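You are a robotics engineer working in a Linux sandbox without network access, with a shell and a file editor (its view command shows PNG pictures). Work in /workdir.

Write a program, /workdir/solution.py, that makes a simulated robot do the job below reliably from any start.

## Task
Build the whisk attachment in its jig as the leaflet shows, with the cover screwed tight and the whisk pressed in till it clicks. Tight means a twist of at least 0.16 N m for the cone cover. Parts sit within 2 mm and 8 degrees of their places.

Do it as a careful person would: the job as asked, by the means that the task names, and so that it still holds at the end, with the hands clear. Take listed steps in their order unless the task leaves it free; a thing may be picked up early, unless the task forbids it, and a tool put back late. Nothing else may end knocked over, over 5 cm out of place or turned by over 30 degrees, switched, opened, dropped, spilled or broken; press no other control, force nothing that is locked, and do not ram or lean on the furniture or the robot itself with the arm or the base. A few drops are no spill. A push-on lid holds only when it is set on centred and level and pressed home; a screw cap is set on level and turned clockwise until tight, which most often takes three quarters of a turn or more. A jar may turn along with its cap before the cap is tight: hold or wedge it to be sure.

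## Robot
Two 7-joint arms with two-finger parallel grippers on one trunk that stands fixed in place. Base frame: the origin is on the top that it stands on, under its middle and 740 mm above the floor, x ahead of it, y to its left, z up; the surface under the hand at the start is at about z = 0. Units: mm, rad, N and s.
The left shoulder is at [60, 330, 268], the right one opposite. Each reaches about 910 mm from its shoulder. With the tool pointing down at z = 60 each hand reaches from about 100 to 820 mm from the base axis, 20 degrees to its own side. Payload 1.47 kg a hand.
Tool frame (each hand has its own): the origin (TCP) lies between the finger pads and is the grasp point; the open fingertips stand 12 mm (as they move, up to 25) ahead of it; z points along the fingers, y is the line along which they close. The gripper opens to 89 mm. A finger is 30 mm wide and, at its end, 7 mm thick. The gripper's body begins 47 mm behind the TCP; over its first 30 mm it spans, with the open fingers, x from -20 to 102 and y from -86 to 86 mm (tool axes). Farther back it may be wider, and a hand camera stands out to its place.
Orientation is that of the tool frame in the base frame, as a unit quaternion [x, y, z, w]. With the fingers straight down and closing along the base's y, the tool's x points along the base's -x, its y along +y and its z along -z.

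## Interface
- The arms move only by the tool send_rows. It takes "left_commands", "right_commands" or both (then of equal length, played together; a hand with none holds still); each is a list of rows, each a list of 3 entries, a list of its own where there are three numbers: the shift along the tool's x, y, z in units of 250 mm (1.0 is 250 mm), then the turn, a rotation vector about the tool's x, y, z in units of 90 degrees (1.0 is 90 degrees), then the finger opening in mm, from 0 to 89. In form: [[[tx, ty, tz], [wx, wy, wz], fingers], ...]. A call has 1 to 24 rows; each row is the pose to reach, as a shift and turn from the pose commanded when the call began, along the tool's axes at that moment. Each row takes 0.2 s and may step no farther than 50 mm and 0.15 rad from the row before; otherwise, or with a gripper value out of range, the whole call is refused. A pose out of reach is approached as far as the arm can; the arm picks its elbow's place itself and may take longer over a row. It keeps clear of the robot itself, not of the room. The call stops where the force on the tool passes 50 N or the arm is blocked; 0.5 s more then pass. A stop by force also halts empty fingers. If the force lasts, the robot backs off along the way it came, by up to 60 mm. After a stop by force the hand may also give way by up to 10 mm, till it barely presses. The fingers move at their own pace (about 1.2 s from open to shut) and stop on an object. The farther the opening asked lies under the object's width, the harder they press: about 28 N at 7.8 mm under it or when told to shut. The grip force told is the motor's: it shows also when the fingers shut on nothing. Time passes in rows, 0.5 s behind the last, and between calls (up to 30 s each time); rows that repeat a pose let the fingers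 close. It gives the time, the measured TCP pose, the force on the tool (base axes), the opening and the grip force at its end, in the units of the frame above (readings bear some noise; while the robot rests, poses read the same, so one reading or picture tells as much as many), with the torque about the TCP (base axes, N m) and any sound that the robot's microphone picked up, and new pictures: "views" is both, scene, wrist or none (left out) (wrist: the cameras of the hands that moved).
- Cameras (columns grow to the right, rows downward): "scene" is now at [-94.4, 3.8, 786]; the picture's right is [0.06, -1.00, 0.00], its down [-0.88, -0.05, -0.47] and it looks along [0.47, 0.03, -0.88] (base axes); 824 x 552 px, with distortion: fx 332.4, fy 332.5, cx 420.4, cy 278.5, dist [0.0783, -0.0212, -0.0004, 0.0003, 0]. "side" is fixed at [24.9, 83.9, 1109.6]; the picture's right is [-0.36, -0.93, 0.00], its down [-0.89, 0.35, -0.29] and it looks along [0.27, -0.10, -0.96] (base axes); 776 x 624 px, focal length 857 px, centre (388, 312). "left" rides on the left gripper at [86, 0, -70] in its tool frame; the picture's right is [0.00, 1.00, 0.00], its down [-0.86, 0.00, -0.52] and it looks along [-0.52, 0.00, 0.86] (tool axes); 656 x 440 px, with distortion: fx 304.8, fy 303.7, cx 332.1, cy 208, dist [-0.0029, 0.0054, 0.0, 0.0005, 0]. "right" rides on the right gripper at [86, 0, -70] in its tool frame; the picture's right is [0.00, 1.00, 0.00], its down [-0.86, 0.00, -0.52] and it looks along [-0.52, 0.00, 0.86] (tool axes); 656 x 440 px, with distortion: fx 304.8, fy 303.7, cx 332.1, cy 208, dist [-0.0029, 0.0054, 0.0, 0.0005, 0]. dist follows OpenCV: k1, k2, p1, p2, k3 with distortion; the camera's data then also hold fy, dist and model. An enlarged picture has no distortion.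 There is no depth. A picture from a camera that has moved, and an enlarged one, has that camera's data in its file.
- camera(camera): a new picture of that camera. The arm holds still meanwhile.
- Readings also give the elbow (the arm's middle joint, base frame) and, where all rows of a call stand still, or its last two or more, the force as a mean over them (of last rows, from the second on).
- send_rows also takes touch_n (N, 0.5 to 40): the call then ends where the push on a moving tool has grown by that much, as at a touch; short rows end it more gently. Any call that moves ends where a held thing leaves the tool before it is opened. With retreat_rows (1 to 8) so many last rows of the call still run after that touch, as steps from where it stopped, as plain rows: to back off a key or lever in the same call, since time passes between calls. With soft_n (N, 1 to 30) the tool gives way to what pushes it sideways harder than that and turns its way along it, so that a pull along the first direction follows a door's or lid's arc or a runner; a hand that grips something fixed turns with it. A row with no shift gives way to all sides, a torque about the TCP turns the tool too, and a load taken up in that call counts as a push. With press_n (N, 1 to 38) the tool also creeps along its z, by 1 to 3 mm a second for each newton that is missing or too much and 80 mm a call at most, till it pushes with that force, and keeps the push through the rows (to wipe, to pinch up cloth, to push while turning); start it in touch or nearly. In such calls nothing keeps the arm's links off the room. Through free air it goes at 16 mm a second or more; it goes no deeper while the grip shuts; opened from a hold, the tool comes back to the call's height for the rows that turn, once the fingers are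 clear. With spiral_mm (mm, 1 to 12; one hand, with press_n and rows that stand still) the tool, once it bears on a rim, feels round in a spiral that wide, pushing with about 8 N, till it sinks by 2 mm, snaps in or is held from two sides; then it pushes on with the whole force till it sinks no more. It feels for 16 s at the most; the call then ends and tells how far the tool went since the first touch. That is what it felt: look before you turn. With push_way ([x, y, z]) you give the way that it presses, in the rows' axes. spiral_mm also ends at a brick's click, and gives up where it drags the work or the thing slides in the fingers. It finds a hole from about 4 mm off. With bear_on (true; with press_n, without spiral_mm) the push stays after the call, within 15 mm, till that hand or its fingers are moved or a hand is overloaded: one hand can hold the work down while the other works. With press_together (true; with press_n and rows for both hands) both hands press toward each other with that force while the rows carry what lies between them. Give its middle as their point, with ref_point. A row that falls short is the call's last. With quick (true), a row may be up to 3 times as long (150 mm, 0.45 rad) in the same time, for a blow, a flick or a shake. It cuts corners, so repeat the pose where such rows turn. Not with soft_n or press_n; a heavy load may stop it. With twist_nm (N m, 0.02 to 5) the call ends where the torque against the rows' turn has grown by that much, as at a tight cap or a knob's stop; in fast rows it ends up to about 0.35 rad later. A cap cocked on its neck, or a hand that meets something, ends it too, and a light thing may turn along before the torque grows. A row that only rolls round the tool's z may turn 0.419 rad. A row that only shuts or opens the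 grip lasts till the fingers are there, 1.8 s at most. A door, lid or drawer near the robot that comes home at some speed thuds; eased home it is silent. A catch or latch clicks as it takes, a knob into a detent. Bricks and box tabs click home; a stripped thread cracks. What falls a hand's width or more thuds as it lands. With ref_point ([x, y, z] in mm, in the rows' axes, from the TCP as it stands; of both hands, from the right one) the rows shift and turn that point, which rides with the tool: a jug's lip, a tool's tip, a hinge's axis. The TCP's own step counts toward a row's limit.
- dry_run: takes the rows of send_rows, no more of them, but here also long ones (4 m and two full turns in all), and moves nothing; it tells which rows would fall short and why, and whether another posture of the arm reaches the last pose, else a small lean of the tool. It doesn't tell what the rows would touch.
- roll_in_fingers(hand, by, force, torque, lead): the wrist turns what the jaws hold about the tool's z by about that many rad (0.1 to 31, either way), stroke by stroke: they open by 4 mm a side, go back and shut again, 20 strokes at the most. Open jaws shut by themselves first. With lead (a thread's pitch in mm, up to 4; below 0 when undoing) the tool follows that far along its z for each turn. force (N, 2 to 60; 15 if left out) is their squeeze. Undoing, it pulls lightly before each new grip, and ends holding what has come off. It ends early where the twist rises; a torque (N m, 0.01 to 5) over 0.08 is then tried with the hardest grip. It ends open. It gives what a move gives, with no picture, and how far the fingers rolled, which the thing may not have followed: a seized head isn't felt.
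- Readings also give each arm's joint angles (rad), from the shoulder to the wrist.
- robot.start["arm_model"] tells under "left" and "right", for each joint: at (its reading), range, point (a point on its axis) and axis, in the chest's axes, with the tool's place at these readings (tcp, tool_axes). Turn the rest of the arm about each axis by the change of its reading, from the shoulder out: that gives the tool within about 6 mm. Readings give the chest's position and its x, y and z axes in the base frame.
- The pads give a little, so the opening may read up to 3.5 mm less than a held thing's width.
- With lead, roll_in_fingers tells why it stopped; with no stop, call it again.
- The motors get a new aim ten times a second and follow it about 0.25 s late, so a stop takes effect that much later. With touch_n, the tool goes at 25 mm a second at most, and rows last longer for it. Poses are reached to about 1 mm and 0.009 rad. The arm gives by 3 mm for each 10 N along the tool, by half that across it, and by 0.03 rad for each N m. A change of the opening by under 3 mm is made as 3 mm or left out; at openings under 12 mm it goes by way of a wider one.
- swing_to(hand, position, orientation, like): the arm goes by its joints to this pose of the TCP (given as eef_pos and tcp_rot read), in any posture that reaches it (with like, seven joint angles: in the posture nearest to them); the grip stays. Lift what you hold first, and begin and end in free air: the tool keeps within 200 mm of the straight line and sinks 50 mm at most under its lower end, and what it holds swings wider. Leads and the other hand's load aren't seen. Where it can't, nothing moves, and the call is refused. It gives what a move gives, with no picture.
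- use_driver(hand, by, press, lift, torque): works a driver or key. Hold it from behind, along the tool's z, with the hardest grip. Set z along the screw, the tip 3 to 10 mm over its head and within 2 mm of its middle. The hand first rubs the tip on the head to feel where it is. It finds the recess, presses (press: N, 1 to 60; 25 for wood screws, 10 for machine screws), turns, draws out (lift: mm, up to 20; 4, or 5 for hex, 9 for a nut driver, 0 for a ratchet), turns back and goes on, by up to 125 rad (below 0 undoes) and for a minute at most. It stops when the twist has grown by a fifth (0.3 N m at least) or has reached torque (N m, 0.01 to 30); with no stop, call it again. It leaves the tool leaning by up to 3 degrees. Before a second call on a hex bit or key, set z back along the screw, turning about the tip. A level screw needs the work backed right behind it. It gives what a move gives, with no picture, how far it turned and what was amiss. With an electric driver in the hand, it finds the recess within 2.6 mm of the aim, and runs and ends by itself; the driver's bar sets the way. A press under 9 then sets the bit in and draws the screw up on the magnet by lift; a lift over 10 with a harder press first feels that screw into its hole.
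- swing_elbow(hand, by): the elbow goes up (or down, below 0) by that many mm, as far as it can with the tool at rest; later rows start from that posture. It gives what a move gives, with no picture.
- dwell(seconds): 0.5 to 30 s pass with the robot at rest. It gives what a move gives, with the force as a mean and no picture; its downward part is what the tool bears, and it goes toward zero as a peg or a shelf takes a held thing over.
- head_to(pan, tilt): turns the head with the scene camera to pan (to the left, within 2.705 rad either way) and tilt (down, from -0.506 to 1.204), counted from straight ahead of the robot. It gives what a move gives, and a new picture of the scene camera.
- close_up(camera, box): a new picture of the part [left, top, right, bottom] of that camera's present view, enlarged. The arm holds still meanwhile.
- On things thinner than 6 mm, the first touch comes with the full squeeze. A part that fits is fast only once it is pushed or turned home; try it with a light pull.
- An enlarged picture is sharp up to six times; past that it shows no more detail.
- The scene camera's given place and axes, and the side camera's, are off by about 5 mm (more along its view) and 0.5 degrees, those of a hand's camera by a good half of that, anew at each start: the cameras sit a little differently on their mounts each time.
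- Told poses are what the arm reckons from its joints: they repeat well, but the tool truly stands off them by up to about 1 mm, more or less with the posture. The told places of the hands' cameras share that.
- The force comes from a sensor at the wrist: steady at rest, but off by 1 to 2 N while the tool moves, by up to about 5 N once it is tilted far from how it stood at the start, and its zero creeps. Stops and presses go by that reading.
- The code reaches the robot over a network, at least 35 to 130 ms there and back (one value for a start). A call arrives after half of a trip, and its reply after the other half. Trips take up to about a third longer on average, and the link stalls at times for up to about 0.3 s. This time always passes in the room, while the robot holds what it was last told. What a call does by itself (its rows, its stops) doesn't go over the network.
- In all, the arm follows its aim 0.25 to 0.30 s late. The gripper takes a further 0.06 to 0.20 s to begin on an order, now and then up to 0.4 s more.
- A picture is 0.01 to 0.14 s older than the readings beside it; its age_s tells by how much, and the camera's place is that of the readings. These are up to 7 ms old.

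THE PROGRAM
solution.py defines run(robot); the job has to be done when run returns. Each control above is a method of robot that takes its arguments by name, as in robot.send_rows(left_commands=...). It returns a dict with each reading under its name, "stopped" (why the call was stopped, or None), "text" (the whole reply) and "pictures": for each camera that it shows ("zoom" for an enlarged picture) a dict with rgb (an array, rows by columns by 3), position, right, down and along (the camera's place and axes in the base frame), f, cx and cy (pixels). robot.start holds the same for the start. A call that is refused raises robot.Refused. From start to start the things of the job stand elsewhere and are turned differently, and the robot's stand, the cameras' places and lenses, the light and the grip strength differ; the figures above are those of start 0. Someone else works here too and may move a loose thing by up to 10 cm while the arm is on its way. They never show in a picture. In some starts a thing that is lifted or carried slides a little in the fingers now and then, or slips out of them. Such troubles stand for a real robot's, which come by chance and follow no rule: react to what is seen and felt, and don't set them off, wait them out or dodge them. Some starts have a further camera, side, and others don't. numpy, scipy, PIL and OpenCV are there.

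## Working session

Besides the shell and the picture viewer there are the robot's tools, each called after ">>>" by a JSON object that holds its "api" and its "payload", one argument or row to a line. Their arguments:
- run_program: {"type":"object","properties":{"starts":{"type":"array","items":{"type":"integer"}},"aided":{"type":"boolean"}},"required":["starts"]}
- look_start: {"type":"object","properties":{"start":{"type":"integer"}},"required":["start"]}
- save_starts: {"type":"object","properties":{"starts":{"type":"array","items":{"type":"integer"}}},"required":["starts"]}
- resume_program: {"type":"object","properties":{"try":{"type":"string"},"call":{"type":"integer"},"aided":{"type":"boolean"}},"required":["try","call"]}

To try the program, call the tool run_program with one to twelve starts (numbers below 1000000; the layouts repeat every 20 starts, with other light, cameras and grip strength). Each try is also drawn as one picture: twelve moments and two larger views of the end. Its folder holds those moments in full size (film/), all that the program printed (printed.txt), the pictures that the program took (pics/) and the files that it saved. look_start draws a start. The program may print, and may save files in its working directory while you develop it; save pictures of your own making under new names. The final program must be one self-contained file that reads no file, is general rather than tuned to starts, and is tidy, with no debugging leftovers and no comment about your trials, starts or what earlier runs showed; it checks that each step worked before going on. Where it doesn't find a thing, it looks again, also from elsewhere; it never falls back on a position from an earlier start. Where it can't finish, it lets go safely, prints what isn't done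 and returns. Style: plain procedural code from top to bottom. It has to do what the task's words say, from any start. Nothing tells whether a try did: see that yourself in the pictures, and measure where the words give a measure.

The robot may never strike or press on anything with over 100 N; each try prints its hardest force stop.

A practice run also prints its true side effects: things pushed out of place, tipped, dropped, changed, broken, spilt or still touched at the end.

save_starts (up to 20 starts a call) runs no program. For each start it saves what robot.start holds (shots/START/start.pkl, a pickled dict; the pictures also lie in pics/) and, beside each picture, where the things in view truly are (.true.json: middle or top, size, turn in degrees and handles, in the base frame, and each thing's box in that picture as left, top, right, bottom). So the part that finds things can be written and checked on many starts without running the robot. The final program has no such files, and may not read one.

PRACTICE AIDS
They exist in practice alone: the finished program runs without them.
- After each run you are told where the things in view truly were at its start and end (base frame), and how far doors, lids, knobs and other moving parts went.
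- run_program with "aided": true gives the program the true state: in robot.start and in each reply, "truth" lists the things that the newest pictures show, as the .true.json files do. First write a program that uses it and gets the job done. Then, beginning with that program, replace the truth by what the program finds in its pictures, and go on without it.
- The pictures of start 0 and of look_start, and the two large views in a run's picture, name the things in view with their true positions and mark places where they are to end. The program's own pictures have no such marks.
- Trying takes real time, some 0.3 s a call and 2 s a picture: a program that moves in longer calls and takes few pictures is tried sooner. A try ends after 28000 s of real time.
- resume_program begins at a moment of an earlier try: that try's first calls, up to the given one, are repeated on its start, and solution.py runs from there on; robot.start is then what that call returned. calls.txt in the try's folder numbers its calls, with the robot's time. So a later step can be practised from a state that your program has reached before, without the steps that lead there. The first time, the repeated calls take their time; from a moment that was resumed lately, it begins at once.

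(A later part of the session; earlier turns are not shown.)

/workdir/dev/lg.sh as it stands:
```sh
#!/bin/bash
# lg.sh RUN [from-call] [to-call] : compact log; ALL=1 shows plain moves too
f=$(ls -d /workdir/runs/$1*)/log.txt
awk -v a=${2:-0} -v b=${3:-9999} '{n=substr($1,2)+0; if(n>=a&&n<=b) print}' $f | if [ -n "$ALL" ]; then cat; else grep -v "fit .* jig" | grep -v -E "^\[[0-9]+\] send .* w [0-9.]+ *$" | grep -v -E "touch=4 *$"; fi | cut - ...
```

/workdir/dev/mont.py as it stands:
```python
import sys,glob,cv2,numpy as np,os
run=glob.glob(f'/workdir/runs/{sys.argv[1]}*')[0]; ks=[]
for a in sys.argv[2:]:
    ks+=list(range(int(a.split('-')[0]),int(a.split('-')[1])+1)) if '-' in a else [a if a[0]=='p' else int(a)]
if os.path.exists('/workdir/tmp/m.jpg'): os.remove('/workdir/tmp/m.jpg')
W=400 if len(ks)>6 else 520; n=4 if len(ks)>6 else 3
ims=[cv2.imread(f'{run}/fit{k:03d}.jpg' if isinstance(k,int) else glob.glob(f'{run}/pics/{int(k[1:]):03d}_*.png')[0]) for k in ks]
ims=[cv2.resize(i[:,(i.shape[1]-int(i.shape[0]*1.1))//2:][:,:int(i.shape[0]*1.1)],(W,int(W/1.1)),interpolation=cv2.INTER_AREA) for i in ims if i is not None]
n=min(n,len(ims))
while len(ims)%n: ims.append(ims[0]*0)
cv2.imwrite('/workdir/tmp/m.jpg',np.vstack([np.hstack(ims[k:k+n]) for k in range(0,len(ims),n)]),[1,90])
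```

```bash
cd /workdir; for s in 100 101 115 118 105; do echo == $s; n=$(grep -n ">> take seal" runs/030_start$s/log.txt | head -1 | cut -d: -f1); tail -n +$n runs/030_start$s/log.txt | head -32 | cut -c1-200 | sed 's/ q .* g / g /'; done 2>&1 | head -150
```

```text
== 100
[264] >> take seal
[265] send r 445.1 330.6 -460.1 320.6 y-74.3 l-0.1 F 0.2 0.1 0.4 T 0.0 g 0.0 w 67.5  
[266] send l 449.3 334.2 254.5 56.3 y26.3 l-0.0 F -0.2 -0.5 0.1 T 0.01 g 0.1 w 34.8  
[267]   srch 74 seal 335.1 258.4 -0.0 y0.0 t0.0 s 1.05
[268] send l 450.6 334.7 257.9 37.8 y26.3 l-0.0 F -0.1 -0.4 0.1 T 0.01 g 0.1 w 34.8  
[269] send l 451.9 335.4 259.1 27.1 y26.3 l-0.0 F -0.2 -0.2 0.1 T 0.01 g 0.1 w 34.8 touch=4 
[270] send l 453.6 335.6 259.0 28.1 y26.3 l-0.0 F -1.0 -0.1 2.8 T 0.02 g 2.1 w 18.5  
[270] >> line_up left 0
[271] send l 457.8 414.5 -32.9 126.2 y25.5 l0.2 F 0.0 -0.3 0.0 T 0.01 g 2.5 w 18.5  
[272]   fit 75 seal 415.1 -32.7 96.2 y-0.8 t1.3 s 0.79
[273]   fit 76 spindle 379.9 -50.5 47.8 y-139.5 t0.0 s 0.92
[274] send l 460.5 379.2 -50.7 122.0 y25.2 l0.0 F -0.1 -0.3 0.2 T 0.02 g 3.0 w 18.5  
[275] send l 462.2 379.7 -51.0 110.8 y25.7 l-0.3 F -0.7 0.3 2.6 T 0.02 g 2.1 w 18.5 touch=7 
[276] send l 463.4 379.6 -51.1 109.7 y25.7 l-0.3 F 0.0 -0.3 0.1 T 0.02 g 0.0 w 23.2  
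[277] send l 464.3 379.9 -51.3 118.7 y25.7 l-0.2 F -0.1 -0.3 0.2 T 0.01 g 0.0 w 23.2  
[278] send l 465.4 379.6 -51.4 118.2 y25.7 l-0.1 F -0.1 -0.4 -0.1 T 0.0 g 0.1 w 28.0  
[279] send l 467.1 414.5 -33.6 128.0 y25.5 l-0.2 F -0.3 -0.3 0.0 T 0.01 g 0.0 w 28.0  
[280]   fit 77 seal 380.1 -50.8 76.2 y-0.7 t1.7 s 0.35
[280]   fit 78 seal 378.1 -51.2 81.0 y-0.7 t0.7 s 0.34
[281] send l 470.3 385.7 -13.2 128.5 y82.9 l0.1 F -0.1 -0.3 0.2 T 0.01 g 0.0 w 28.0  
[282]   fit 79 seal 379.6 -49.1 78.8 y-0.7 t0.5 s 0.26
[282]   fit 80 seal 379.1 -50.8 82.5 y-0.7 t0.5 s 0.34
[282] TROUBLE the seal isn't in its place
[282] >> survey
[283] send l 475.0 328.6 459.4 320.4 y74.7 l-0.0 F 0.1 -0.5 0.0 T 0.0 g 0.0 w 28.0  
[284] swin l 476.9 330.4 460.2 319.8 y74.6 l-0.0 F -0.1 -0.3 0.0 T 0.01 g 0.0 w 28.0  
[285] swin r 478.6 330.3 -459.9 319.8 y-74.5 l-0.0 F -0.2 0.1 0.4 T 0.0 g 0.0 w 67.5  
[286] head r 479.7 330.0 -460.0 320.0 y-74.5 l-0.0 F 0.1 0.1 0.3 T 0.0 g 0.2 w 67.5 pan=0.0 tilt=1.09 
[293] swin l 484.2 330.3 460.4 319.7 y74.2 l0.1 F -0.4 -0.5 -0.1 T 0.02 g 0.0 w 28.0  
[294] swin r 486.5 330.2 -459.6 320.3 y-74.7 l-0.0 F -0.2 0.2 0.2 T 0.0 g 0.0 w 67.5  
[294] NOTED 3s whisk 571 -264 T83 MISSING ['seal']
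[294] >> look_around
== 101
[247] >> take seal
[248] send l 387.4 330.7 460.0 321.2 y74.5 l-0.2 F 0.1 0.3 -0.3 T -0.01 g 0.0 w 67.7  
[249] dry every row is in reach
[250] send r 392.1 184.2 -15.8 56.8 y-22.8 l0.2 F 0.1 0.4 0.4 T -0.01 g 0.1 w 34.9  
[251]   srch 73 seal 185.0 -16.7 0.2 y-0.0 t0.0 s 1.05
[252] send r 393.2 185.4 -16.8 37.6 y-22.8 l-0.2 F 0.1 0.3 0.1 T -0.02 g 0.1 w 34.9  
[253] send r 394.4 185.1 -16.8 27.0 y-22.3 l-0.2 F 0.2 0.3 0.3 T 0.0 g 0.0 w 34.9 touch=4 
[254] send r 395.8 184.9 -16.6 27.4 y-22.3 l-0.2 F -0.8 0.4 1.3 T -0.01 g 2.3 w 18.4  
[254] >> line_up right 0
[255] send r 399.2 412.7 35.5 124.5 y-25.2 l0.2 F 0.0 0.3 0.2 T -0.01 g 2.5 w 18.4  
[256] send r 400.3 411.9 35.8 127.0 y-25.2 l-0.2 F 0.3 0.3 0.3 T -0.02 g 1.9 w 18.4  
[257]   fit 74 seal 413.6 35.2 98.4 y-2.9 t1.0 s 0.92
[258]   fit 75 spindle 379.0 50.7 47.1 y164.0 t0.0 s 0.92
[259] send r 402.6 377.0 51.5 120.0 y-25.1 l0.2 F 0.1 0.3 0.3 T -0.01 g 2.2 w 18.4  
[260] send r 404.0 377.7 51.1 109.5 y-25.1 l-0.2 F -0.4 -0.1 2.7 T -0.01 g 1.8 w 18.0 touch=7 
[261] send r 405.0 377.8 51.1 108.0 y-25.1 l-0.2 F 0.0 0.0 0.3 T -0.01 g 0.1 w 21.9  
[262] send r 405.7 377.7 51.0 116.8 y-25.1 l-0.2 F 0.1 0.5 0.2 T -0.02 g 0.1 w 21.9  
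[263] send r 406.7 377.7 51.0 116.9 y-25.1 l-0.3 F 0.1 0.4 0.2 T -0.01 g 0.2 w 27.2  
[264] send r 408.3 413.0 34.6 127.4 y-25.1 l0.2 F -0.1 0.4 0.4 T -0.01 g 0.1 w 27.2  
[265]   fit 76 seal 377.7 50.6 76.6 y-2.8 t1.7 s 0.37
[265]   fit 77 seal 375.7 52.0 82.6 y-2.8 t1.4 s 0.42
[266] send r 411.3 385.1 12.6 127.8 y-82.1 l0.2 F 0.3 0.1 0.1 T -0.01 g 0.0 w 27.2  
[267]   fit 78 seal 377.4 51.3 75.6 y-2.8 t0.7 s 0.31
[267]   fit 79 seal 377.8 50.8 81.1 y-2.8 t1.1 s 0.29
[267] TROUBLE the seal isn't in its place
[267] >> survey
[268] swin l 413.3 330.4 460.5 319.9 y74.7 l-0.1 F 0.4 -0.2 -0.3 T -0.02 g 0.1 w 67.7  
[269] send r 417.5 328.9 -459.3 320.5 y-74.7 l0.0 F 0.1 0.3 0.3 T -0.01 g 0.2 w 27.2  
[270] swin r 419.1 330.2 -460.4 319.8 y-74.7 l-0.1 F -0.1 0.1 0.0 T 0.0 g 0.0 w 27.2  
[271] head r 420.1 330.0 -460.2 320.0 y-74.7 l-0.2 F 0.0 0.2 0.1 T 0.0 g 0.0 w 27.2 pan=0.0 tilt=1.09 
[278] swin l 424.2 329.9 460.1 319.7 y74.3 l0.1 F -0.1 0.1 -0.4 T -0.01 g 0.1 w 67.7  
[279] swin r 426.4 330.4 -459.7 319.9 y-74.3 l-0.3 F 0.1 0.3 0.1 T -0.01 g 0.1 w 27.2  
== 115
[299] >> take seal
[300] send l 498.8 329.9 203.2 55.8 y25.3 l-0.1 F 0.0 0.0 0.3 T 0.01 g 0.1 w 35.3  
[301]   srch 76 seal 331.2 205.7 0.0 y-0.0 t0.0 s 1.05
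[302] send l 499.9 331.5 205.0 37.8 y25.4 l-0.0 F 0.1 0.0 0.5 T 0.02 g 0.0 w 35.3  
[303] send l 501.2 331.4 206.3 27.3 y24.8 l-0.0 F 0.1 -0.1 0.4 T 0.0 g 0.0 w 35.3 touch=4 
[304] send l 502.8 331.4 206.2 27.5 y24.8 l-0.0 F 0.1 -0.1 1.0 T 0.01 g 1.3 w 20.1  
[304] >> line_up left 0
[305] send l 506.5 414.1 -34.7 126.7 y25.3 l0.2 F 0.0 0.1 0.1 T 0.0 g 1.0 w 20.1  
[306]   fit 77 seal 415.9 -35.4 97.4 y0.5 t1.1 s 0.87
[307]   fit 78 spindle 380.0 -52.0 47.3 y92.8 t0.0 s 0.94
[308] send l 508.9 378.8 -51.4 120.7 y25.3 l-0.0 F 0.1 0.0 0.4 T 0.01 g 0.9 w 20.1  
[309] send l 510.3 378.3 -51.9 110.0 y25.3 l-0.0 F -0.3 -0.3 2.6 T 0.01 g 3.2 w 20.9 touch=7 
[310] send l 511.5 378.2 -51.4 109.6 y25.3 l-0.0 F 0.2 0.1 0.3 T 0.0 g 0.0 w 25.5  
[311] send l 512.4 378.2 -51.4 118.0 y25.3 l-0.0 F 0.0 0.2 -0.2 T 0.02 g 0.1 w 25.5  
[312] send l 513.4 378.4 -51.4 117.6 y25.3 l-0.0 F -0.2 0.0 0.0 T 0.01 g 0.1 w 30.4  
[313] send l 515.0 414.3 -36.7 127.4 y25.3 l-0.0 F -0.2 0.0 0.0 T 0.01 g 0.2 w 30.4  
[314]   fit 79 seal 380.6 -52.4 76.3 y0.5 t0.9 s 0.35
[314]   fit 80 seal 378.5 -52.8 81.4 y0.5 t1.2 s 0.35
[315] send l 518.2 385.2 -14.5 128.1 y82.5 l-0.0 F 0.0 0.1 0.0 T 0.0 g 0.1 w 30.4  
[316]   fit 81 seal 379.1 -49.4 76.4 y0.5 t0.8 s 0.39
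[316]   fit 82 seal 379.7 -51.8 82.1 y0.5 t0.6 s 0.25
[316] TROUBLE the seal isn't in its place
[316] >> survey
[317] send l 522.8 329.9 460.5 319.9 y74.6 l-0.1 F 0.2 0.0 0.1 T 0.0 g 0.2 w 30.4  
[318] swin l 524.4 330.4 460.3 320.1 y74.3 l-0.0 F 0.0 0.2 0.4 T 0.01 g 0.1 w 30.4  
[319] head r 525.4 329.7 -460.0 320.4 y-74.3 l-0.0 F 0.5 -0.1 -0.5 T 0.02 g 0.0 w 31.5 pan=0.0 tilt=1.09 
[326] swin l 529.8 330.2 460.1 319.4 y74.3 l0.1 F 0.0 0.1 0.1 T 0.01 g 0.1 w 30.4  
[327] swin r 532.1 330.3 -460.0 320.1 y-74.3 l0.1 F 0.3 0.1 -0.3 T 0.03 g 0.0 w 31.5  
[327] NOTED 3s whisk 447 -355 T83 MISSING ['seal']
[327] >> look_around
[328] send l 541.3 311.8 141.0 267.0 y160.3 l0.2 F 0.2 0.3 0.2 T 0.0 g 0.1 w 88.9  
[329] send l 544.1 230.6 60.3 250.8 y-170.7 l-0.1 F 0.2 0.1 0.0 T 0.0 g 0.1 w 88.9  
== 118
[248] >> take seal
[249] send l 406.3 283.0 61.1 56.5 y26.8 l-0.0 F 0.3 -0.1 -0.3 T 0.01 g 0.0 w 34.6  
[250]   srch 73 seal 282.9 61.4 0.2 y-0.0 t0.0 s 1.04
[251] send l 407.4 283.3 61.4 38.2 y26.8 l-0.0 F 0.1 -0.1 -0.4 T 0.01 g 0.0 w 34.6  
[252] send l 408.6 283.2 61.7 27.1 y26.8 l-0.1 F 0.2 0.2 -0.1 T 0.01 g 0.0 w 34.6 touch=4 
[253] send l 410.0 283.1 61.6 27.8 y26.8 l-0.1 F 0.5 -0.1 0.9 T 0.01 g 2.3 w 18.2  
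[253] >> line_up left 0
[254] send l 412.7 412.4 20.0 126.0 y29.5 l0.2 F 0.5 -0.1 -0.4 T 0.01 g 2.6 w 18.2  
[255]   fit 74 seal 413.0 20.5 97.3 y2.7 t0.7 s 0.91
[256]   fit 75 spindle 380.2 1.1 47.6 y-130.1 t0.0 s 0.9
[257] send l 415.0 379.4 0.8 120.6 y29.5 l-0.3 F 0.5 0.0 -0.2 T 0.01 g 3.0 w 18.2  
[258] send l 416.6 379.7 -0.2 110.1 y29.4 l-0.1 F -0.3 0.4 3.2 T 0.01 g 3.6 w 18.2 touch=7 
[259] send l 419.4 379.9 -0.2 100.3 y29.5 l-0.0 F -0.2 0.3 1.0 T 0.02 g 9.1 w 21.3 press=8 spira=2 the left tool went since the first touch: [0.0, -0.2, -9.0] | stopped
[260] send l 420.8 379.9 -0.2 100.4 y29.5 l-0.0 F 0.5 -0.1 -0.5 T 0.01 g 0.0 w 25.1  
[261] send l 421.6 379.7 -0.2 108.7 y29.5 l0.1 F 0.6 0.0 -0.2 T 0.0 g 0.0 w 25.1  
[262] send l 422.6 379.7 -0.4 108.8 y29.5 l0.1 F 0.4 0.1 -0.2 T 0.01 g 0.1 w 30.4  
[263] send l 424.2 413.5 18.6 128.3 y29.4 l-0.3 F 0.7 -0.3 -0.1 T 0.01 g 0.0 w 30.4  
[264]   fit 76 seal 381.2 2.1 77.9 y2.7 t0.5 s 0.22
[264]   fit 77 seal 379.1 -0.2 83.0 y2.7 t0.5 s 0.33
[265] send l 427.3 383.1 38.2 128.0 y87.0 l0.2 F 0.3 -0.3 -0.5 T 0.0 g 0.0 w 30.4  
[266]   fit 78 seal 378.6 3.4 75.9 y2.7 t0.8 s 0.36
[266]   fit 79 seal 379.4 1.1 79.8 y2.7 t0.9 s 0.28
[266] TROUBLE the seal isn't in its place
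[266] >> survey
[267] send l 431.4 329.9 460.1 319.6 y74.2 l0.1 F 0.5 -0.1 -0.4 T 0.01 g 0.0 w 30.4  
[268] swin l 432.9 329.8 459.9 320.1 y74.7 l-0.2 F 0.5 -0.4 -0.2 T 0.0 g 0.2 w 30.4  
[269] swin r 434.4 330.1 -460.3 320.3 y-74.4 l0.1 F -0.1 0.1 0.4 T 0.02 g 0.2 w 31.5  
[270] head r 435.5 329.8 -460.2 320.4 y-74.4 l0.1 F -0.1 0.1 0.5 T 0.02 g 0.1 w 31.5 pan=0.0 tilt=1.09 
[277] swin l 439.3 329.7 460.3 319.6 y74.3 l-0.0 F 0.4 0.0 -0.4 T 0.01 g 0.1 w 30.4  
[278] swin r 441.5 330.5 -459.9 319.7 y-74.7 l-0.3 F 0.1 -0.2 0.8 T 0.02 g 0.1 w 31.5  
[278] NOTED 3s whisk 325 -409 T83 MISSING ['seal']
[278] >> look_around
== 105
[263] >> take seal
[264] send r 465.9 331.2 -460.1 318.8 y-74.3 l0.1 F 0.3 -0.3 0.1 T 0.0 g 0.0 w 68.0  
[265] send l 471.0 302.6 21.8 56.5 y25.7 l0.1 F -0.2 0.0 -0.3 T 0.02 g 0.0 w 34.8  
[266] send l 471.8 302.8 21.6 56.6 y25.2 l0.1 F -0.1 0.1 -0.1 T 0.01 g 0.1 w 34.8  
[267]   srch 74 seal 304.3 19.7 0.3 y-0.0 t0.0 s 0.96
[268] send l 473.0 304.2 19.3 37.3 y25.7 l-0.1 F -0.2 0.4 0.1 T 0.02 g 0.0 w 34.8  
[269] send l 474.0 304.1 20.3 27.7 y25.2 l-0.1 F -0.2 -0.1 0.1 T 0.01 g 0.0 w 34.8 touch=4 
[270] send l 475.5 304.1 20.3 28.0 y25.2 l-0.1 F -0.4 0.2 0.8 T 0.02 g 1.0 w 20.5  
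[270] >> line_up left 0
[271] send l 478.7 444.3 -140.5 126.7 y21.4 l0.1 F -0.1 0.5 0.5 T 0.01 g 0.1 w 19.5  
[272]   fit 75 seal 445.8 -140.9 99.1 y-3.8 t0.9 s 0.13
[272]   fit 76 seal 444.2 -139.9 99.1 y-3.7 t11.0 s 0.07
[272]   fit 77 seal 446.8 -140.5 99.2 y-3.7 t11.3 s 0.1
[272]   fit 78 seal 446.2 -139.9 99.4 y-3.7 t25.6 s 0.1
[272]   fit 79 seal 447.2 -140.4 99.4 y-3.9 t25.9 s 0.2
[272] TROUBLE the seal isn't to be seen in the fingers
[272] >> put_down left
```

```bash
cd /workdir && python dev/mont.py 030_start118 74 75 76 77 78 79; ls runs/030_start118/pics | wc -l; n=$(grep -n ">> take seal" runs/030_start105/log.txt | tail -1 | cut -d: -f1); tail -n +$((n-12)) runs/030_start105/log.txt | cut -c1-220 | sed 's/ q .* g / g /'
```

```text
1964
[276] send l 486.5 334.5 -225.8 24.7 y31.4 l-0.2 F -0.2 -0.1 0.5 T 0.01 g 0.1 w 23.5  
[277] send l 487.7 334.6 -225.0 33.2 y31.4 l-0.2 F 0.0 0.1 -0.1 T 0.01 g 0.1 w 23.5  
[278] send l 488.7 334.4 -225.1 33.1 y31.4 l-0.6 F 0.1 0.0 -0.1 T 0.02 g 0.0 w 28.8  
[278] >> survey
[279] send l 493.8 479.2 267.3 316.3 y58.2 l0.6 F -0.2 -0.1 -0.1 T 0.02 g 0.1 w 28.8  
[280] send l 496.9 329.4 459.5 320.7 y74.3 l-0.0 F -0.4 0.1 -0.3 T 0.02 g 0.1 w 28.8  
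[281] swin l 499.3 330.0 460.2 319.6 y74.7 l-0.1 F 0.1 -0.3 0.1 T 0.02 g 0.1 w 28.8  
[282] head r 500.4 331.1 -460.2 318.9 y-74.3 l0.1 F 0.3 -0.1 0.1 T -0.01 g 0.1 w 68.0 pan=0.0 tilt=1.09 
[289] swin l 504.5 330.0 460.3 320.1 y74.5 l0.2 F 0.1 0.0 -0.2 T 0.02 g 0.1 w 28.8  
[290] swin r 507.1 330.5 -460.1 319.8 y-74.4 l0.2 F 0.1 -0.3 0.1 T 0.0 g 0.1 w 68.0  
[290] NOTED 1s whisk 316 -414 T83; seal 379 -68 MISSING []
[290] >> look_around
[290] >> take seal
[291] send r 514.9 379.3 -68.3 56.1 y-46.5 l-0.2 F 0.4 -0.2 0.3 T 0.0 g 0.1 w 34.8  
[292]   srch 80 seal 378.9 -68.8 -0.0 y0.0 t0.0 s 1.02
[293] send r 516.1 378.5 -68.6 36.8 y-46.4 l-0.3 F 0.0 -0.5 0.4 T 0.0 g 0.0 w 34.8  
[294] send r 517.1 379.1 -68.9 27.4 y-46.4 l-0.2 F 0.0 -0.4 0.3 T 0.0 g 0.0 w 34.8 touch=4 
[295] send r 518.6 379.3 -69.3 27.7 y-46.3 l0.3 F 0.0 -0.1 1.3 T 0.0 g 0.9 w 19.5  
[295] >> line_up right 0
[296] send r 521.2 434.2 -180.7 127.0 y-48.5 l0.1 F 0.1 -0.4 0.3 T 0.0 g 1.4 w 19.5  
[297]   fit 81 seal 432.9 -180.3 98.7 y-2.3 t0.8 s 0.74
[298]   fit 82 spindle 408.7 -155.0 47.9 y-110.4 t0.0 s 0.85
[299] send r 523.7 409.6 -155.0 120.7 y-48.1 l-0.0 F 0.2 -0.4 0.0 T 0.0 g 1.5 w 19.5  
[300] send r 525.3 410.5 -155.1 108.1 y-48.6 l-0.0 F 0.2 -0.5 0.4 T 0.0 g 0.0 w 18.8 touch=7 
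[301] send r 526.7 410.5 -155.0 108.1 y-48.6 l-0.0 F 0.2 -0.3 0.3 T 0.0 g 0.1 w 22.8  
[302] send r 527.6 410.1 -155.4 115.3 y-48.6 l-0.0 F -0.1 -0.4 0.1 T 0.0 g 0.1 w 22.8  
[303] send r 528.6 410.0 -155.3 116.4 y-48.6 l-0.3 F 0.0 -0.4 0.0 T -0.01 g 0.1 w 28.0  
[304] send r 530.3 434.7 -183.2 128.1 y-48.7 l-0.0 F 0.1 -0.2 0.2 T 0.0 g 0.0 w 28.0  
[305]   fit 83 seal 409.2 -155.3 75.9 y-2.3 t0.2 s 0.88
[305] MARK 13 fitted
[305] >> take whisk
[306] send r 535.6 408.7 -328.2 112.5 y-144.0 l0.2 F 0.0 -0.4 0.0 T 0.0 g 0.1 w 28.0  
[307] send r 540.6 331.3 -438.4 104.9 y116.1 l0.1 F 0.2 -0.5 0.0 T 0.0 g 0.0 w 28.0  
[308] send r 542.0 325.8 -441.9 96.9 y111.3 l0.1 F 0.2 -0.4 0.2 T 0.0 g 0.1 w 28.0  
[309]   srchw 315.6 -410.4 5.5 y-70.1 t82.6 1.3
[309]   fit 84 whisk 316.0 -410.3 5.4 y-70.4 t82.6 s 0.57
[310] send r 543.8 326.4 -437.8 66.7 y109.5 l-0.1 F 0.2 -0.7 0.0 T -0.01 g 0.0 w 28.0  
[311] send r 546.1 326.3 -438.7 27.0 y109.5 l0.1 F 0.0 -0.4 0.2 T 0.0 g 0.0 w 28.0 touch=4 
[312] send r 547.7 326.2 -438.6 26.9 y109.5 l0.1 F 0.0 -0.5 0.3 T -0.01 g 27.5 w 14.0  
[312] >> insert_whisk right
[313] dry every row is in reach
[314] send r 553.0 347.8 -453.7 44.6 y-103.8 l-0.0 F 0.3 -0.1 -0.2 T 0.0 g 27.8 w 14.0  
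[315] send r 557.1 354.4 -218.6 131.4 y-88.3 l82.7 F -0.6 -1.1 -0.3 T -0.06 g 27.9 w 14.0  
[316]   fit 85 whisk 354.2 -201.2 98.6 y114.2 t0.4 s 0.61
[317]   fit 86 spindle 408.9 -155.9 47.0 y-26.4 t0.0 s 0.98
[318] send r 560.0 409.5 -173.3 123.9 y-88.6 l82.2 F -0.6 -1.0 -0.4 T -0.05 g 27.6 w 14.0  
[319] send r 562.5 409.7 -172.8 110.1 y-88.6 l82.3 F -0.5 -0.9 1.5 T -0.04 g 28.1 w 14.0 touch=3 stopped in row 10 (right hand): TOUCH
[320] send r 564.3 410.2 -172.8 109.5 y-88.4 l82.8 F -2.5 -2.0 12.5 T -0.01 g 27.5 w 14.0 press=14 
[321] send r 566.2 409.9 -172.8 108.8 y-88.3 l83.1 F -4.2 -3.4 19.9 T -0.01 g 28.1 w 14.0 press=20 heard: snap
[322] send r 567.6 409.1 -173.4 103.8 y-88.7 l81.6 F -0.7 -1.0 0.2 T -0.07 g 0.1 w 39.5  
[323] send r 569.7 410.3 -247.6 114.8 y-88.7 l81.6 F -0.9 -0.9 0.2 T -0.1 g 0.1 w 39.5  
[324]   fit 87 whisk 409.0 -154.1 75.8 y114.1 t0.7 s 0.83
[324] MARK 14 fitted
[324] >> finish
[325] send r 573.6 330.4 -459.6 320.5 y-74.6 l-0.1 F 0.1 -0.6 0.2 T -0.01 g 0.0 w 39.5  
```

View /workdir/tmp/m.jpg

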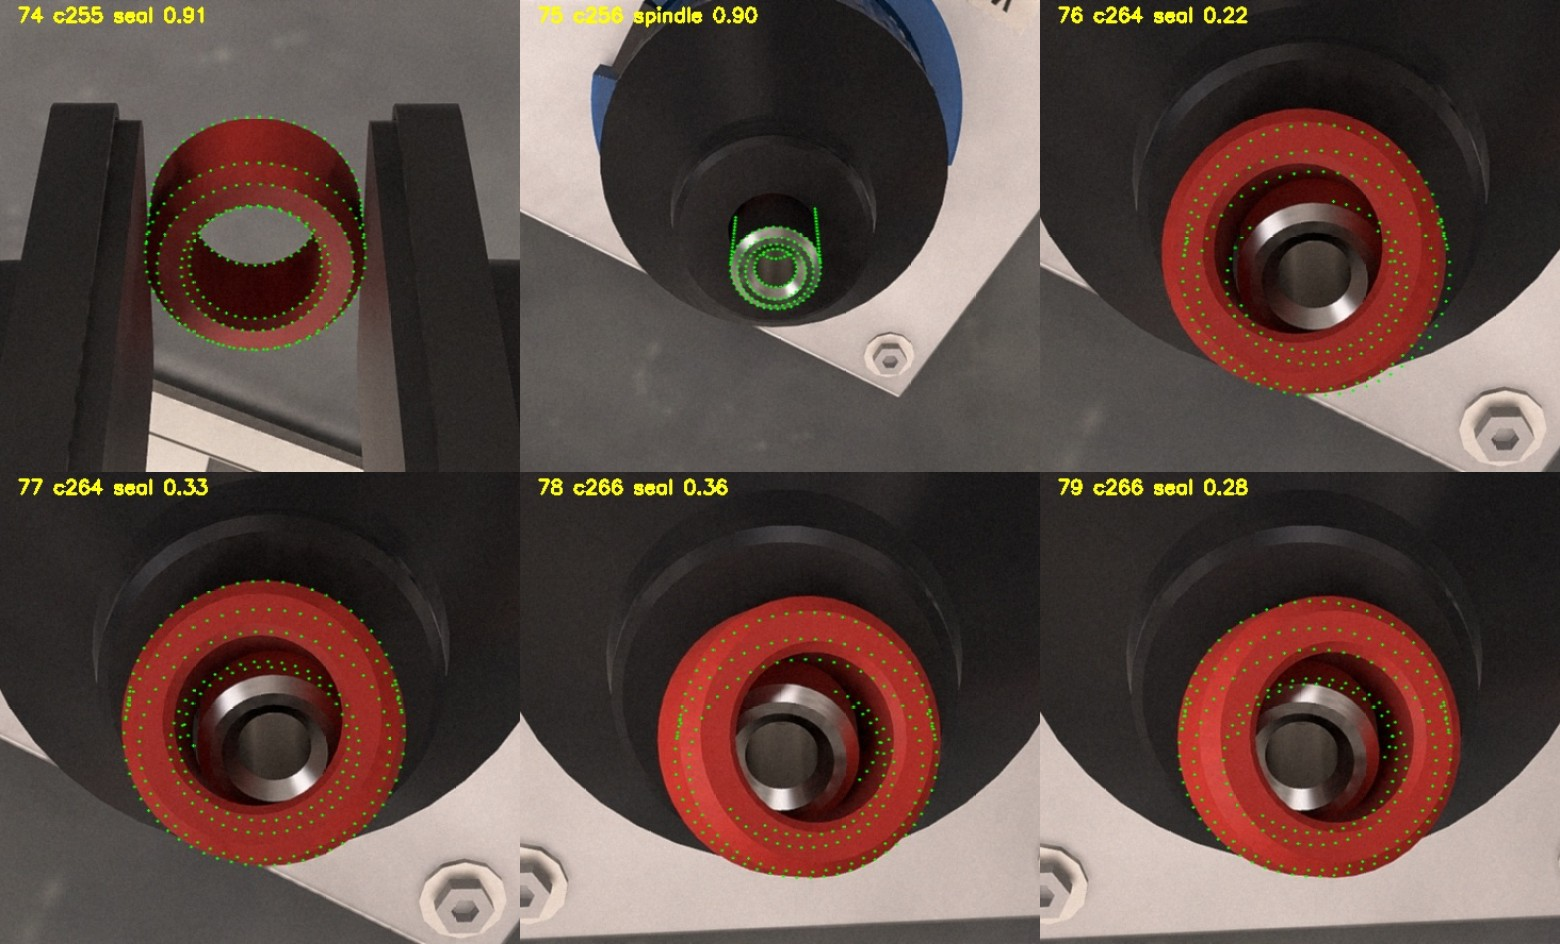

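```bash
cd /workdir
ALL=1 W=210 dev/lg.sh 030_start102 30 175 | sed 's/ q .* g / g /' | grep -v "fit .* jig" | head -190
```

```text
[30] send r 60.0 373.6 -29.9 113.2 y-104.4 l0.1 F -0.1 0.0 0.1 T 0.01 g 0.0 w 88.8  
[31] NOTED 10s whisk 296 -269 T83; cup 199 218; cover 358 355; ring gear 298 257; spindle 217 -174; bearing 362 -98; carrier 453 190; bush 187 53; seal 126 242; planet 279 -63; sun pinion 272 46; planet 461 116
[31] >> look_around
[31] >> take cup
[32] dry every row is in reach
[33] send r 76.4 247.2 176.4 105.1 y-8.0 l0.1 F -0.2 -0.1 0.3 T 0.0 g 0.0 w 66.0  
[34] send r 78.6 199.9 216.9 67.8 y14.7 l-0.2 F -0.3 0.1 0.2 T 0.01 g 0.1 w 66.0  
[35]   srch 17 cup 197.8 217.0 0.8 y-126.0 t0.0 s 1.05
[36] send r 80.3 197.5 217.0 48.0 y14.7 l0.2 F -0.3 -0.1 0.3 T 0.01 g 0.0 w 66.0  
[37] send r 81.3 197.8 217.8 39.0 y14.8 l-0.2 F 0.1 -0.4 0.2 T 0.01 g 0.1 w 66.0 touch=4 
[38] send r 82.9 198.0 217.7 39.0 y14.7 l-0.2 F 0.1 0.0 0.2 T 0.01 g 26.8 w 52.0  
[38] >> line_up right 0
[39] send r 88.1 320.9 53.0 78.6 y-79.4 l0.0 F 0.0 -0.3 -0.3 T 0.01 g 27.0 w 52.0  
[40] send r 91.5 348.5 -38.7 66.7 y-129.2 l-0.2 F -0.4 -0.1 -0.1 T 0.01 g 27.5 w 52.0  
[41]   fit 18 cup 349.3 -38.4 28.9 y88.7 t0.5 s 0.8
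[43] send r 93.8 378.5 -1.0 58.1 y-128.2 l0.1 F 0.1 -0.1 -0.2 T 0.01 g 27.7 w 52.0  
[44] send r 95.1 379.8 -0.2 56.0 y-127.7 l0.5 F 0.1 -0.1 0.7 T 0.0 g 27.4 w 52.0 touch=7 stopped in row 4 (right hand): TOUCH
[45] send r 110.6 385.4 -6.0 55.1 y-126.0 l0.3 F 0.6 1.0 6.5 T -0.02 g 27.2 w 52.0 press=8 spira=2 the right tool went since the first touch: [5.3, -5.8, -0.6]
[46] send r 111.8 385.5 -5.6 55.3 y-127.3 l0.3 F -0.7 -0.2 1.2 T 0.01 g 27.1 w 52.0 touch=7 stopped in row 3 (right hand): TOUCH
[47] send r 112.6 385.1 -5.9 59.5 y-127.3 l0.2 F -0.4 -0.6 0.2 T 0.02 g 27.2 w 52.0  
[47] >> line_up right 0.7
[48] send r 114.5 349.9 -39.5 66.3 y-127.8 l0.3 F 0.0 -0.3 0.0 T 0.0 g 27.4 w 52.0  
[49]   fit 20 cup 350.0 -38.8 28.7 y89.8 t0.7 s 0.82
[51] send r 116.7 380.1 -0.5 57.5 y-127.3 l-0.2 F -0.1 -0.2 0.3 T 0.0 g 27.3 w 52.0  
[52] send r 117.9 380.0 -0.3 55.6 y-127.3 l-0.3 F -0.1 0.0 0.9 T 0.01 g 27.4 w 52.0 touch=7 stopped in row 3 (right hand): TOUCH
[53] send r 124.0 386.6 -8.2 55.4 y-127.3 l0.2 F 0.6 1.2 6.7 T 0.02 g 26.4 w 52.0 press=8 spira=2 the right tool went since the first touch: [5.9, -8.6, 0.0]
[54] send r 125.2 385.4 -9.4 55.3 y-127.3 l0.2 F 0.3 -0.2 1.2 T 0.01 g 26.7 w 52.0 touch=7 stopped in row 3 (right hand): TOUCH
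[55] send r 126.0 384.3 -10.2 59.8 y-127.3 l-0.1 F 0.0 -0.3 0.2 T 0.01 g 27.7 w 52.0  
[55] >> line_up right -0.6
[56] send r 127.9 349.7 -38.9 66.5 y-127.8 l-0.2 F 0.1 -0.3 0.1 T 0.0 g 27.1 w 52.0  
[57]   fit 22 cup 349.7 -38.7 28.9 y90.3 t1.1 s 0.83
[59] send r 130.2 379.4 -0.1 57.1 y-127.8 l0.1 F 0.2 0.0 0.0 T 0.0 g 26.9 w 52.0  
[60] send r 131.5 380.1 0.6 55.6 y-127.8 l0.1 F 0.1 -0.4 1.1 T 0.01 g 27.2 w 52.0 touch=7 stopped in row 4 (right hand): TOUCH
[61] send r 136.2 383.7 -4.0 55.3 y-127.8 l0.3 F 1.9 -0.7 6.6 T 0.03 g 26.5 w 52.0 press=8 spira=2 the right tool went since the first touch: [3.5, -4.3, -0.2]
[62] send r 137.3 382.2 -4.3 55.6 y-128.0 l0.1 F 0.5 -0.6 1.6 T 0.0 g 27.2 w 52.0 touch=7 stopped in row 3 (right hand): TOUCH
[63] send r 138.2 380.8 -4.4 59.5 y-127.9 l-0.3 F 0.1 -0.3 0.0 T 0.01 g 26.3 w 52.0  
[63] >> line_up right 1.4
[64] send r 140.1 349.3 -39.0 66.1 y-128.0 l-0.1 F 0.0 0.0 -0.1 T 0.01 g 27.2 w 52.0  
[65]   fit 24 cup 349.9 -39.1 28.4 y90.1 t1.0 s 0.83
[67] send r 142.3 379.7 -0.3 57.4 y-128.0 l-0.1 F 0.1 -0.3 0.0 T 0.01 g 26.8 w 52.0  
[68] send r 143.7 380.2 -0.0 55.4 y-128.0 l0.1 F 0.0 -0.3 0.9 T 0.01 g 27.2 w 52.0 touch=7 stopped in row 4 (right hand): TOUCH
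[69] send r 148.7 385.8 -2.5 55.4 y-128.6 l0.6 F 0.9 0.1 5.3 T 0.05 g 27.1 w 52.0 press=8 spira=2 the right tool went since the first touch: [5.0, -3.1, -0.1]
[70] send r 149.9 384.4 -3.0 55.2 y-128.4 l0.4 F -0.3 -0.6 1.3 T 0.0 g 26.7 w 52.0 touch=7 stopped in row 3 (right hand): TOUCH
[71] send r 150.7 384.3 -2.7 60.2 y-128.4 l0.1 F 0.6 0.0 0.3 T 0.01 g 26.8 w 52.0  
[71] TROUBLE the cup doesn't go in
[71] >> put_down right
[72] send r 151.6 384.1 -2.9 59.6 y-128.4 l0.0 F 0.2 -0.3 -0.1 T 0.01 g 27.3 w 52.0  
[73] send r 155.5 360.2 149.1 52.4 y-36.8 l1.4 F 0.3 -0.2 0.2 T 0.01 g 27.3 w 52.0  
[74] send r 157.7 360.0 148.9 38.7 y-36.8 l0.6 F -0.2 -0.6 1.2 T 0.0 g 26.8 w 52.0 touch=3 stopped in row 8 (right hand): TOUCH
[75] send r 159.0 360.0 148.9 38.6 y-36.8 l0.5 F 0.0 -0.4 0.5 T 0.01 g 0.1 w 56.0  
[76] send r 159.8 360.0 148.5 46.5 y-36.8 l0.6 F 0.4 -0.3 0.3 T 0.01 g 0.1 w 56.0  
[77] send r 160.8 360.7 148.9 46.2 y-36.8 l0.8 F 0.1 -0.2 0.3 T 0.0 g 0.0 w 61.2  
[77] >> survey
[78] swin l 162.6 330.0 459.8 319.9 y74.6 l0.1 F 0.3 0.0 -0.3 T 0.01 g 0.1 w 88.8  
[79] send r 167.7 366.0 -431.0 296.2 y-71.3 l0.2 F 0.1 -0.2 0.7 T 0.0 g 0.1 w 61.2  
[80] send r 169.0 329.6 -460.2 320.1 y-74.5 l-0.3 F 0.4 -0.2 0.6 T 0.01 g 0.1 w 61.2  
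[81] swin r 171.2 330.7 -459.9 320.1 y-74.3 l-0.0 F 0.2 -0.4 0.4 T 0.0 g 0.0 w 61.2  
[82] head r 172.4 330.4 -459.8 320.3 y-74.3 l-0.0 F 0.3 -0.3 0.3 T 0.01 g 0.1 w 61.2 pan=0.0 tilt=1.09 
[89] swin l 176.9 330.0 460.3 319.4 y74.5 l0.0 F 0.0 -0.5 -0.5 T 0.0 g 0.0 w 88.8  
[90] swin r 179.2 330.2 -460.0 319.5 y-74.5 l-0.2 F 0.2 -0.1 0.5 T 0.0 g 0.0 w 61.2  
[90] NOTED 8s whisk 296 -269 T83; cup 361 149; cover 358 355; ring gear 298 257; spindle 217 -174; bearing 362 -98; carrier 453 190; bush 187 53; planet 279 -63; seal 126 242; sun pinion 272 46; planet 461 116;
[90] >> look_around
[90] >> take cup
[91] send l 192.3 361.9 148.1 67.9 y33.6 l-0.1 F 0.0 0.1 -0.6 T 0.01 g 0.1 w 66.0  
[92]   srch 26 cup 360.8 148.4 0.5 y-139.5 t0.1 s 1.09
[93] send l 193.8 360.1 148.6 48.8 y33.4 l0.0 F 0.0 0.5 -0.2 T 0.01 g 0.2 w 66.0  
[94] send l 195.0 361.2 148.4 38.3 y33.4 l0.0 F 0.1 -0.2 -0.4 T 0.01 g 0.0 w 66.0 touch=4 
[95] send l 197.2 361.0 148.5 38.8 y33.4 l0.0 F -1.1 0.8 3.1 T 0.01 g 27.5 w 52.0  
[95] >> line_up left 0
[96] send l 200.5 386.8 48.3 64.7 y83.7 l-0.3 F 0.3 0.1 -0.7 T 0.0 g 27.6 w 52.0  
[97] send l 201.7 386.6 48.6 66.5 y83.7 l0.2 F 0.1 0.4 -0.8 T 0.0 g 27.3 w 52.0  
[98]   fit 27 cup 387.4 48.1 28.4 y-89.2 t0.2 s 0.78
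[100] send l 204.0 381.8 0.5 58.1 y83.0 l0.2 F 0.1 0.0 -0.6 T 0.0 g 27.6 w 52.0  
[101] send l 205.6 381.1 -0.6 46.8 y83.5 l-0.2 F -1.1 1.1 3.8 T 0.0 g 27.5 w 52.0 touch=7 
[102] send l 207.5 381.0 -0.5 46.7 y83.4 l-0.1 F 0.3 -0.1 -0.7 T 0.01 g 0.1 w 56.4  
[103] send l 208.3 380.8 0.6 52.6 y83.4 l-0.1 F 0.0 -0.3 -0.6 T 0.01 g 0.0 w 56.4  
[104] send l 209.7 380.8 0.4 52.6 y83.9 l-0.1 F -0.1 -0.2 -0.4 T 0.01 g 0.1 w 61.2  
[105] send l 211.3 386.3 36.8 72.4 y83.9 l-0.1 F -0.2 0.0 -0.5 T 0.01 g 0.1 w 61.2  
[106]   fit 29 cup 381.7 -0.6 9.3 y-89.4 t0.3 s 0.83
[106] MARK 1 fitted
[106] >> take bush
[107] dry every row is in reach
[108] send l 216.3 186.4 54.4 56.9 y30.9 l0.0 F -0.1 -0.3 -0.2 T 0.0 g 0.1 w 34.4  
[109]   srch 30 bush 187.0 53.0 -0.1 y0.0 t0.0 s 1.02
[110] send l 217.6 187.4 52.2 38.9 y30.9 l-0.2 F 0.2 -0.4 -0.4 T 0.02 g 0.1 w 34.4  
[111] send l 218.6 187.0 53.3 30.8 y31.3 l0.1 F 0.2 -0.1 -0.6 T 0.02 g 0.1 w 34.4 touch=4 
[112] send l 220.3 186.9 53.4 30.7 y31.3 l0.1 F 0.1 -0.5 -0.6 T 0.0 g 27.8 w 20.0  
[112] >> line_up left 0
[113] send l 223.6 411.7 16.2 76.0 y29.3 l-0.3 F -0.2 -0.3 -0.7 T 0.01 g 28.5 w 20.0  
[114]   fit 31 bush 412.3 16.1 45.4 y-2.0 t0.6 s 0.91
[115]   fit 32 cup 381.5 -1.3 9.2 y30.6 t0.0 s 0.79
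[116] send l 225.9 380.7 -1.2 68.5 y29.0 l0.3 F -0.1 0.0 -0.9 T 0.02 g 28.0 w 20.0  
[117] send l 227.3 381.4 -1.0 57.8 y29.5 l0.0 F -0.2 0.3 -0.3 T 0.01 g 27.7 w 20.0 touch=7 
[118] send l 228.6 381.4 -0.9 57.7 y29.5 l0.0 F -0.1 0.2 -0.3 T 0.02 g 0.1 w 24.8  
[119] send l 229.4 381.1 -0.5 65.9 y29.5 l-0.2 F 0.0 0.0 -0.7 T 0.0 g 0.1 w 24.8  
[120] send l 230.5 381.1 -0.4 65.8 y29.5 l-0.2 F 0.1 0.1 -0.8 T 0.0 g 0.1 w 29.6  
[121] send l 232.1 415.1 17.3 72.8 y29.5 l0.0 F 0.0 0.0 -0.2 T 0.0 g 0.1 w 29.6  
[122]   fit 33 bush 381.3 -0.8 23.8 y-1.8 t0.2 s 0.97
[122] MARK 2 fitted
[122] >> take sun pinion
[123] send l 235.2 272.6 46.1 77.7 y31.4 l0.2 F -0.2 -0.6 -0.4 T 0.01 g 0.0 w 29.6  
[124]   srch 34 sun pinion 273.0 45.1 0.0 y5.7 t0.0 s 1.09
[125] send l 236.5 272.9 44.7 58.7 y31.4 l-0.1 F -0.1 -0.2 -1.0 T 0.02 g 0.1 w 29.6  
[126] send l 237.7 273.5 44.9 45.9 y31.4 l-0.1 F -0.4 -0.1 -0.4 T 0.01 g 0.0 w 29.6 touch=4 
[127] send l 239.3 273.5 45.1 45.8 y31.4 l0.3 F -0.5 -0.1 -0.4 T 0.02 g 27.6 w 12.8  
[127] >> line_up left 0
[128] send l 240.8 360.7 21.7 91.8 y30.1 l-0.3 F 0.2 -0.6 -0.2 T 0.01 g 22.8 w 0.0  stopped in row 5 (left hand): the held thing left the tool; the commanded pose is now the meas
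[128] TROUBLE the sun pinion slipped out of the fingers
[128] >> survey
[129] send l 244.6 330.8 460.0 320.2 y74.3 l0.2 F -0.5 -0.1 -0.3 T 0.01 g 23.2 w 0.0  
[130] swin l 246.9 329.6 459.8 319.9 y74.7 l0.1 F -0.6 -0.3 -0.3 T 0.01 g 22.8 w 0.0  
[131] swin r 249.1 329.8 -460.1 319.5 y-74.5 l0.1 F 0.5 0.0 0.1 T 0.01 g 0.1 w 61.2  
[132] head r 250.2 329.7 -460.1 319.9 y-74.5 l-0.1 F 0.7 -0.1 0.2 T 0.01 g 0.0 w 61.2 pan=0.0 tilt=1.09 
[139] swin l 254.8 330.0 459.4 319.8 y74.4 l0.0 F -0.3 -0.6 -0.7 T 0.0 g 23.0 w 0.0  
[140] swin r 257.0 330.0 -460.1 320.4 y-74.7 l0.2 F 0.7 0.0 0.4 T 0.01 g 0.1 w 61.2  
[140] NOTED 9s whisk 296 -269 T83; cover 358 355; ring gear 298 257; spindle 217 -174; bearing 362 -98; carrier 453 190; seal 126 242; planet 279 -63; planet 461 116; spacer 459 80; planet 472 -49 MISSING ['sun
[140] >> look_around
[141] send l 271.7 311.6 140.7 268.2 y160.2 l0.2 F -0.4 0.1 -1.0 T 0.01 g 0.0 w 88.8  
[142] send l 274.6 230.3 59.9 250.0 y-170.4 l-0.3 F -0.5 0.1 -0.3 T 0.02 g 0.1 w 88.8  
[149] NOTED 3s sun pinion 259 19 T90 MISSING []
[149] >> take sun pinion
[150] dry every row is in reach
[151] send l 284.5 259.7 -10.0 67.4 y91.6 l-8.3 F 0.1 0.0 -0.1 T 0.01 g 0.1 w 28.8  
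[152]   srch 35 sun pinion 257.7 -7.5 0.0 y7.5 t0.0 s 0.17
[152]   srch 36 sun pinion 258.0 -5.5 29.0 y-67.0 t180.0 s 0.27
[152]   srch 37 sun pinion 257.5 17.7 7.7 y-89.5 t90.0 s 0.39
[152] TROUBLE the sun pinion isn't where it was seen
[152] >> survey
[153] send l 289.5 329.7 459.6 320.3 y74.7 l0.2 F -0.1 0.0 -0.3 T 0.02 g 0.0 w 28.8  
[154] swin l 292.4 330.4 459.9 319.4 y74.6 l-0.0 F -0.2 -0.2 -0.3 T 0.02 g 0.0 w 28.8  
[155] swin r 294.6 330.6 -460.1 320.0 y-74.7 l0.0 F 0.5 0.3 0.3 T 0.02 g 0.1 w 61.2  
[156] head r 295.8 330.3 -459.9 320.1 y-74.7 l0.0 F 0.6 0.2 0.1 T 0.01 g 0.0 w 61.2 pan=0.0 tilt=1.09 
[163] swin l 300.2 330.3 460.0 320.1 y74.4 l-0.1 F -0.2 -0.2 -0.6 T 0.02 g 0.0 w 28.8  
[164] swin r 302.5 330.2 -460.2 319.7 y-74.6 l-0.2 F 0.7 0.2 0.1 T 0.01 g 0.1 w 61.2  
[164] NOTED 9s whisk 296 -269 T83; cover 358 355; ring gear 298 257; spindle 217 -174; bearing 362 -98; carrier 453 190; planet 279 -63; seal 126 242; planet 461 116; spacer 459 80; planet 472 -49 MISSING ['sun
[164] >> look_around
[165] send l 317.4 311.2 141.4 267.7 y160.5 l-0.0 F -0.3 0.0 -0.6 T 0.0 g 0.0 w 88.8  
[166] send l 320.2 229.4 60.0 250.3 y-170.9 l-0.2 F -0.5 0.0 -0.5 T 0.01 g 0.0 w 88.8  
[173] NOTED 3s  MISSING ['sun pinion']
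[174] send l 330.8 364.4 355.8 302.7 y103.2 l0.3 F -0.1 0.2 -0.6 T 0.01 g 0.1 w 88.8  
[175] send l 333.0 329.9 459.3 320.9 y74.3 l-0.3 F -0.1 0.1 -0.7 T 0.01 g 0.1 w 88.8  
```

```bash
cd /workdir && python dev/mont.py 030_start102 17 18 26 27 35 37
```

```text
(no output)
```

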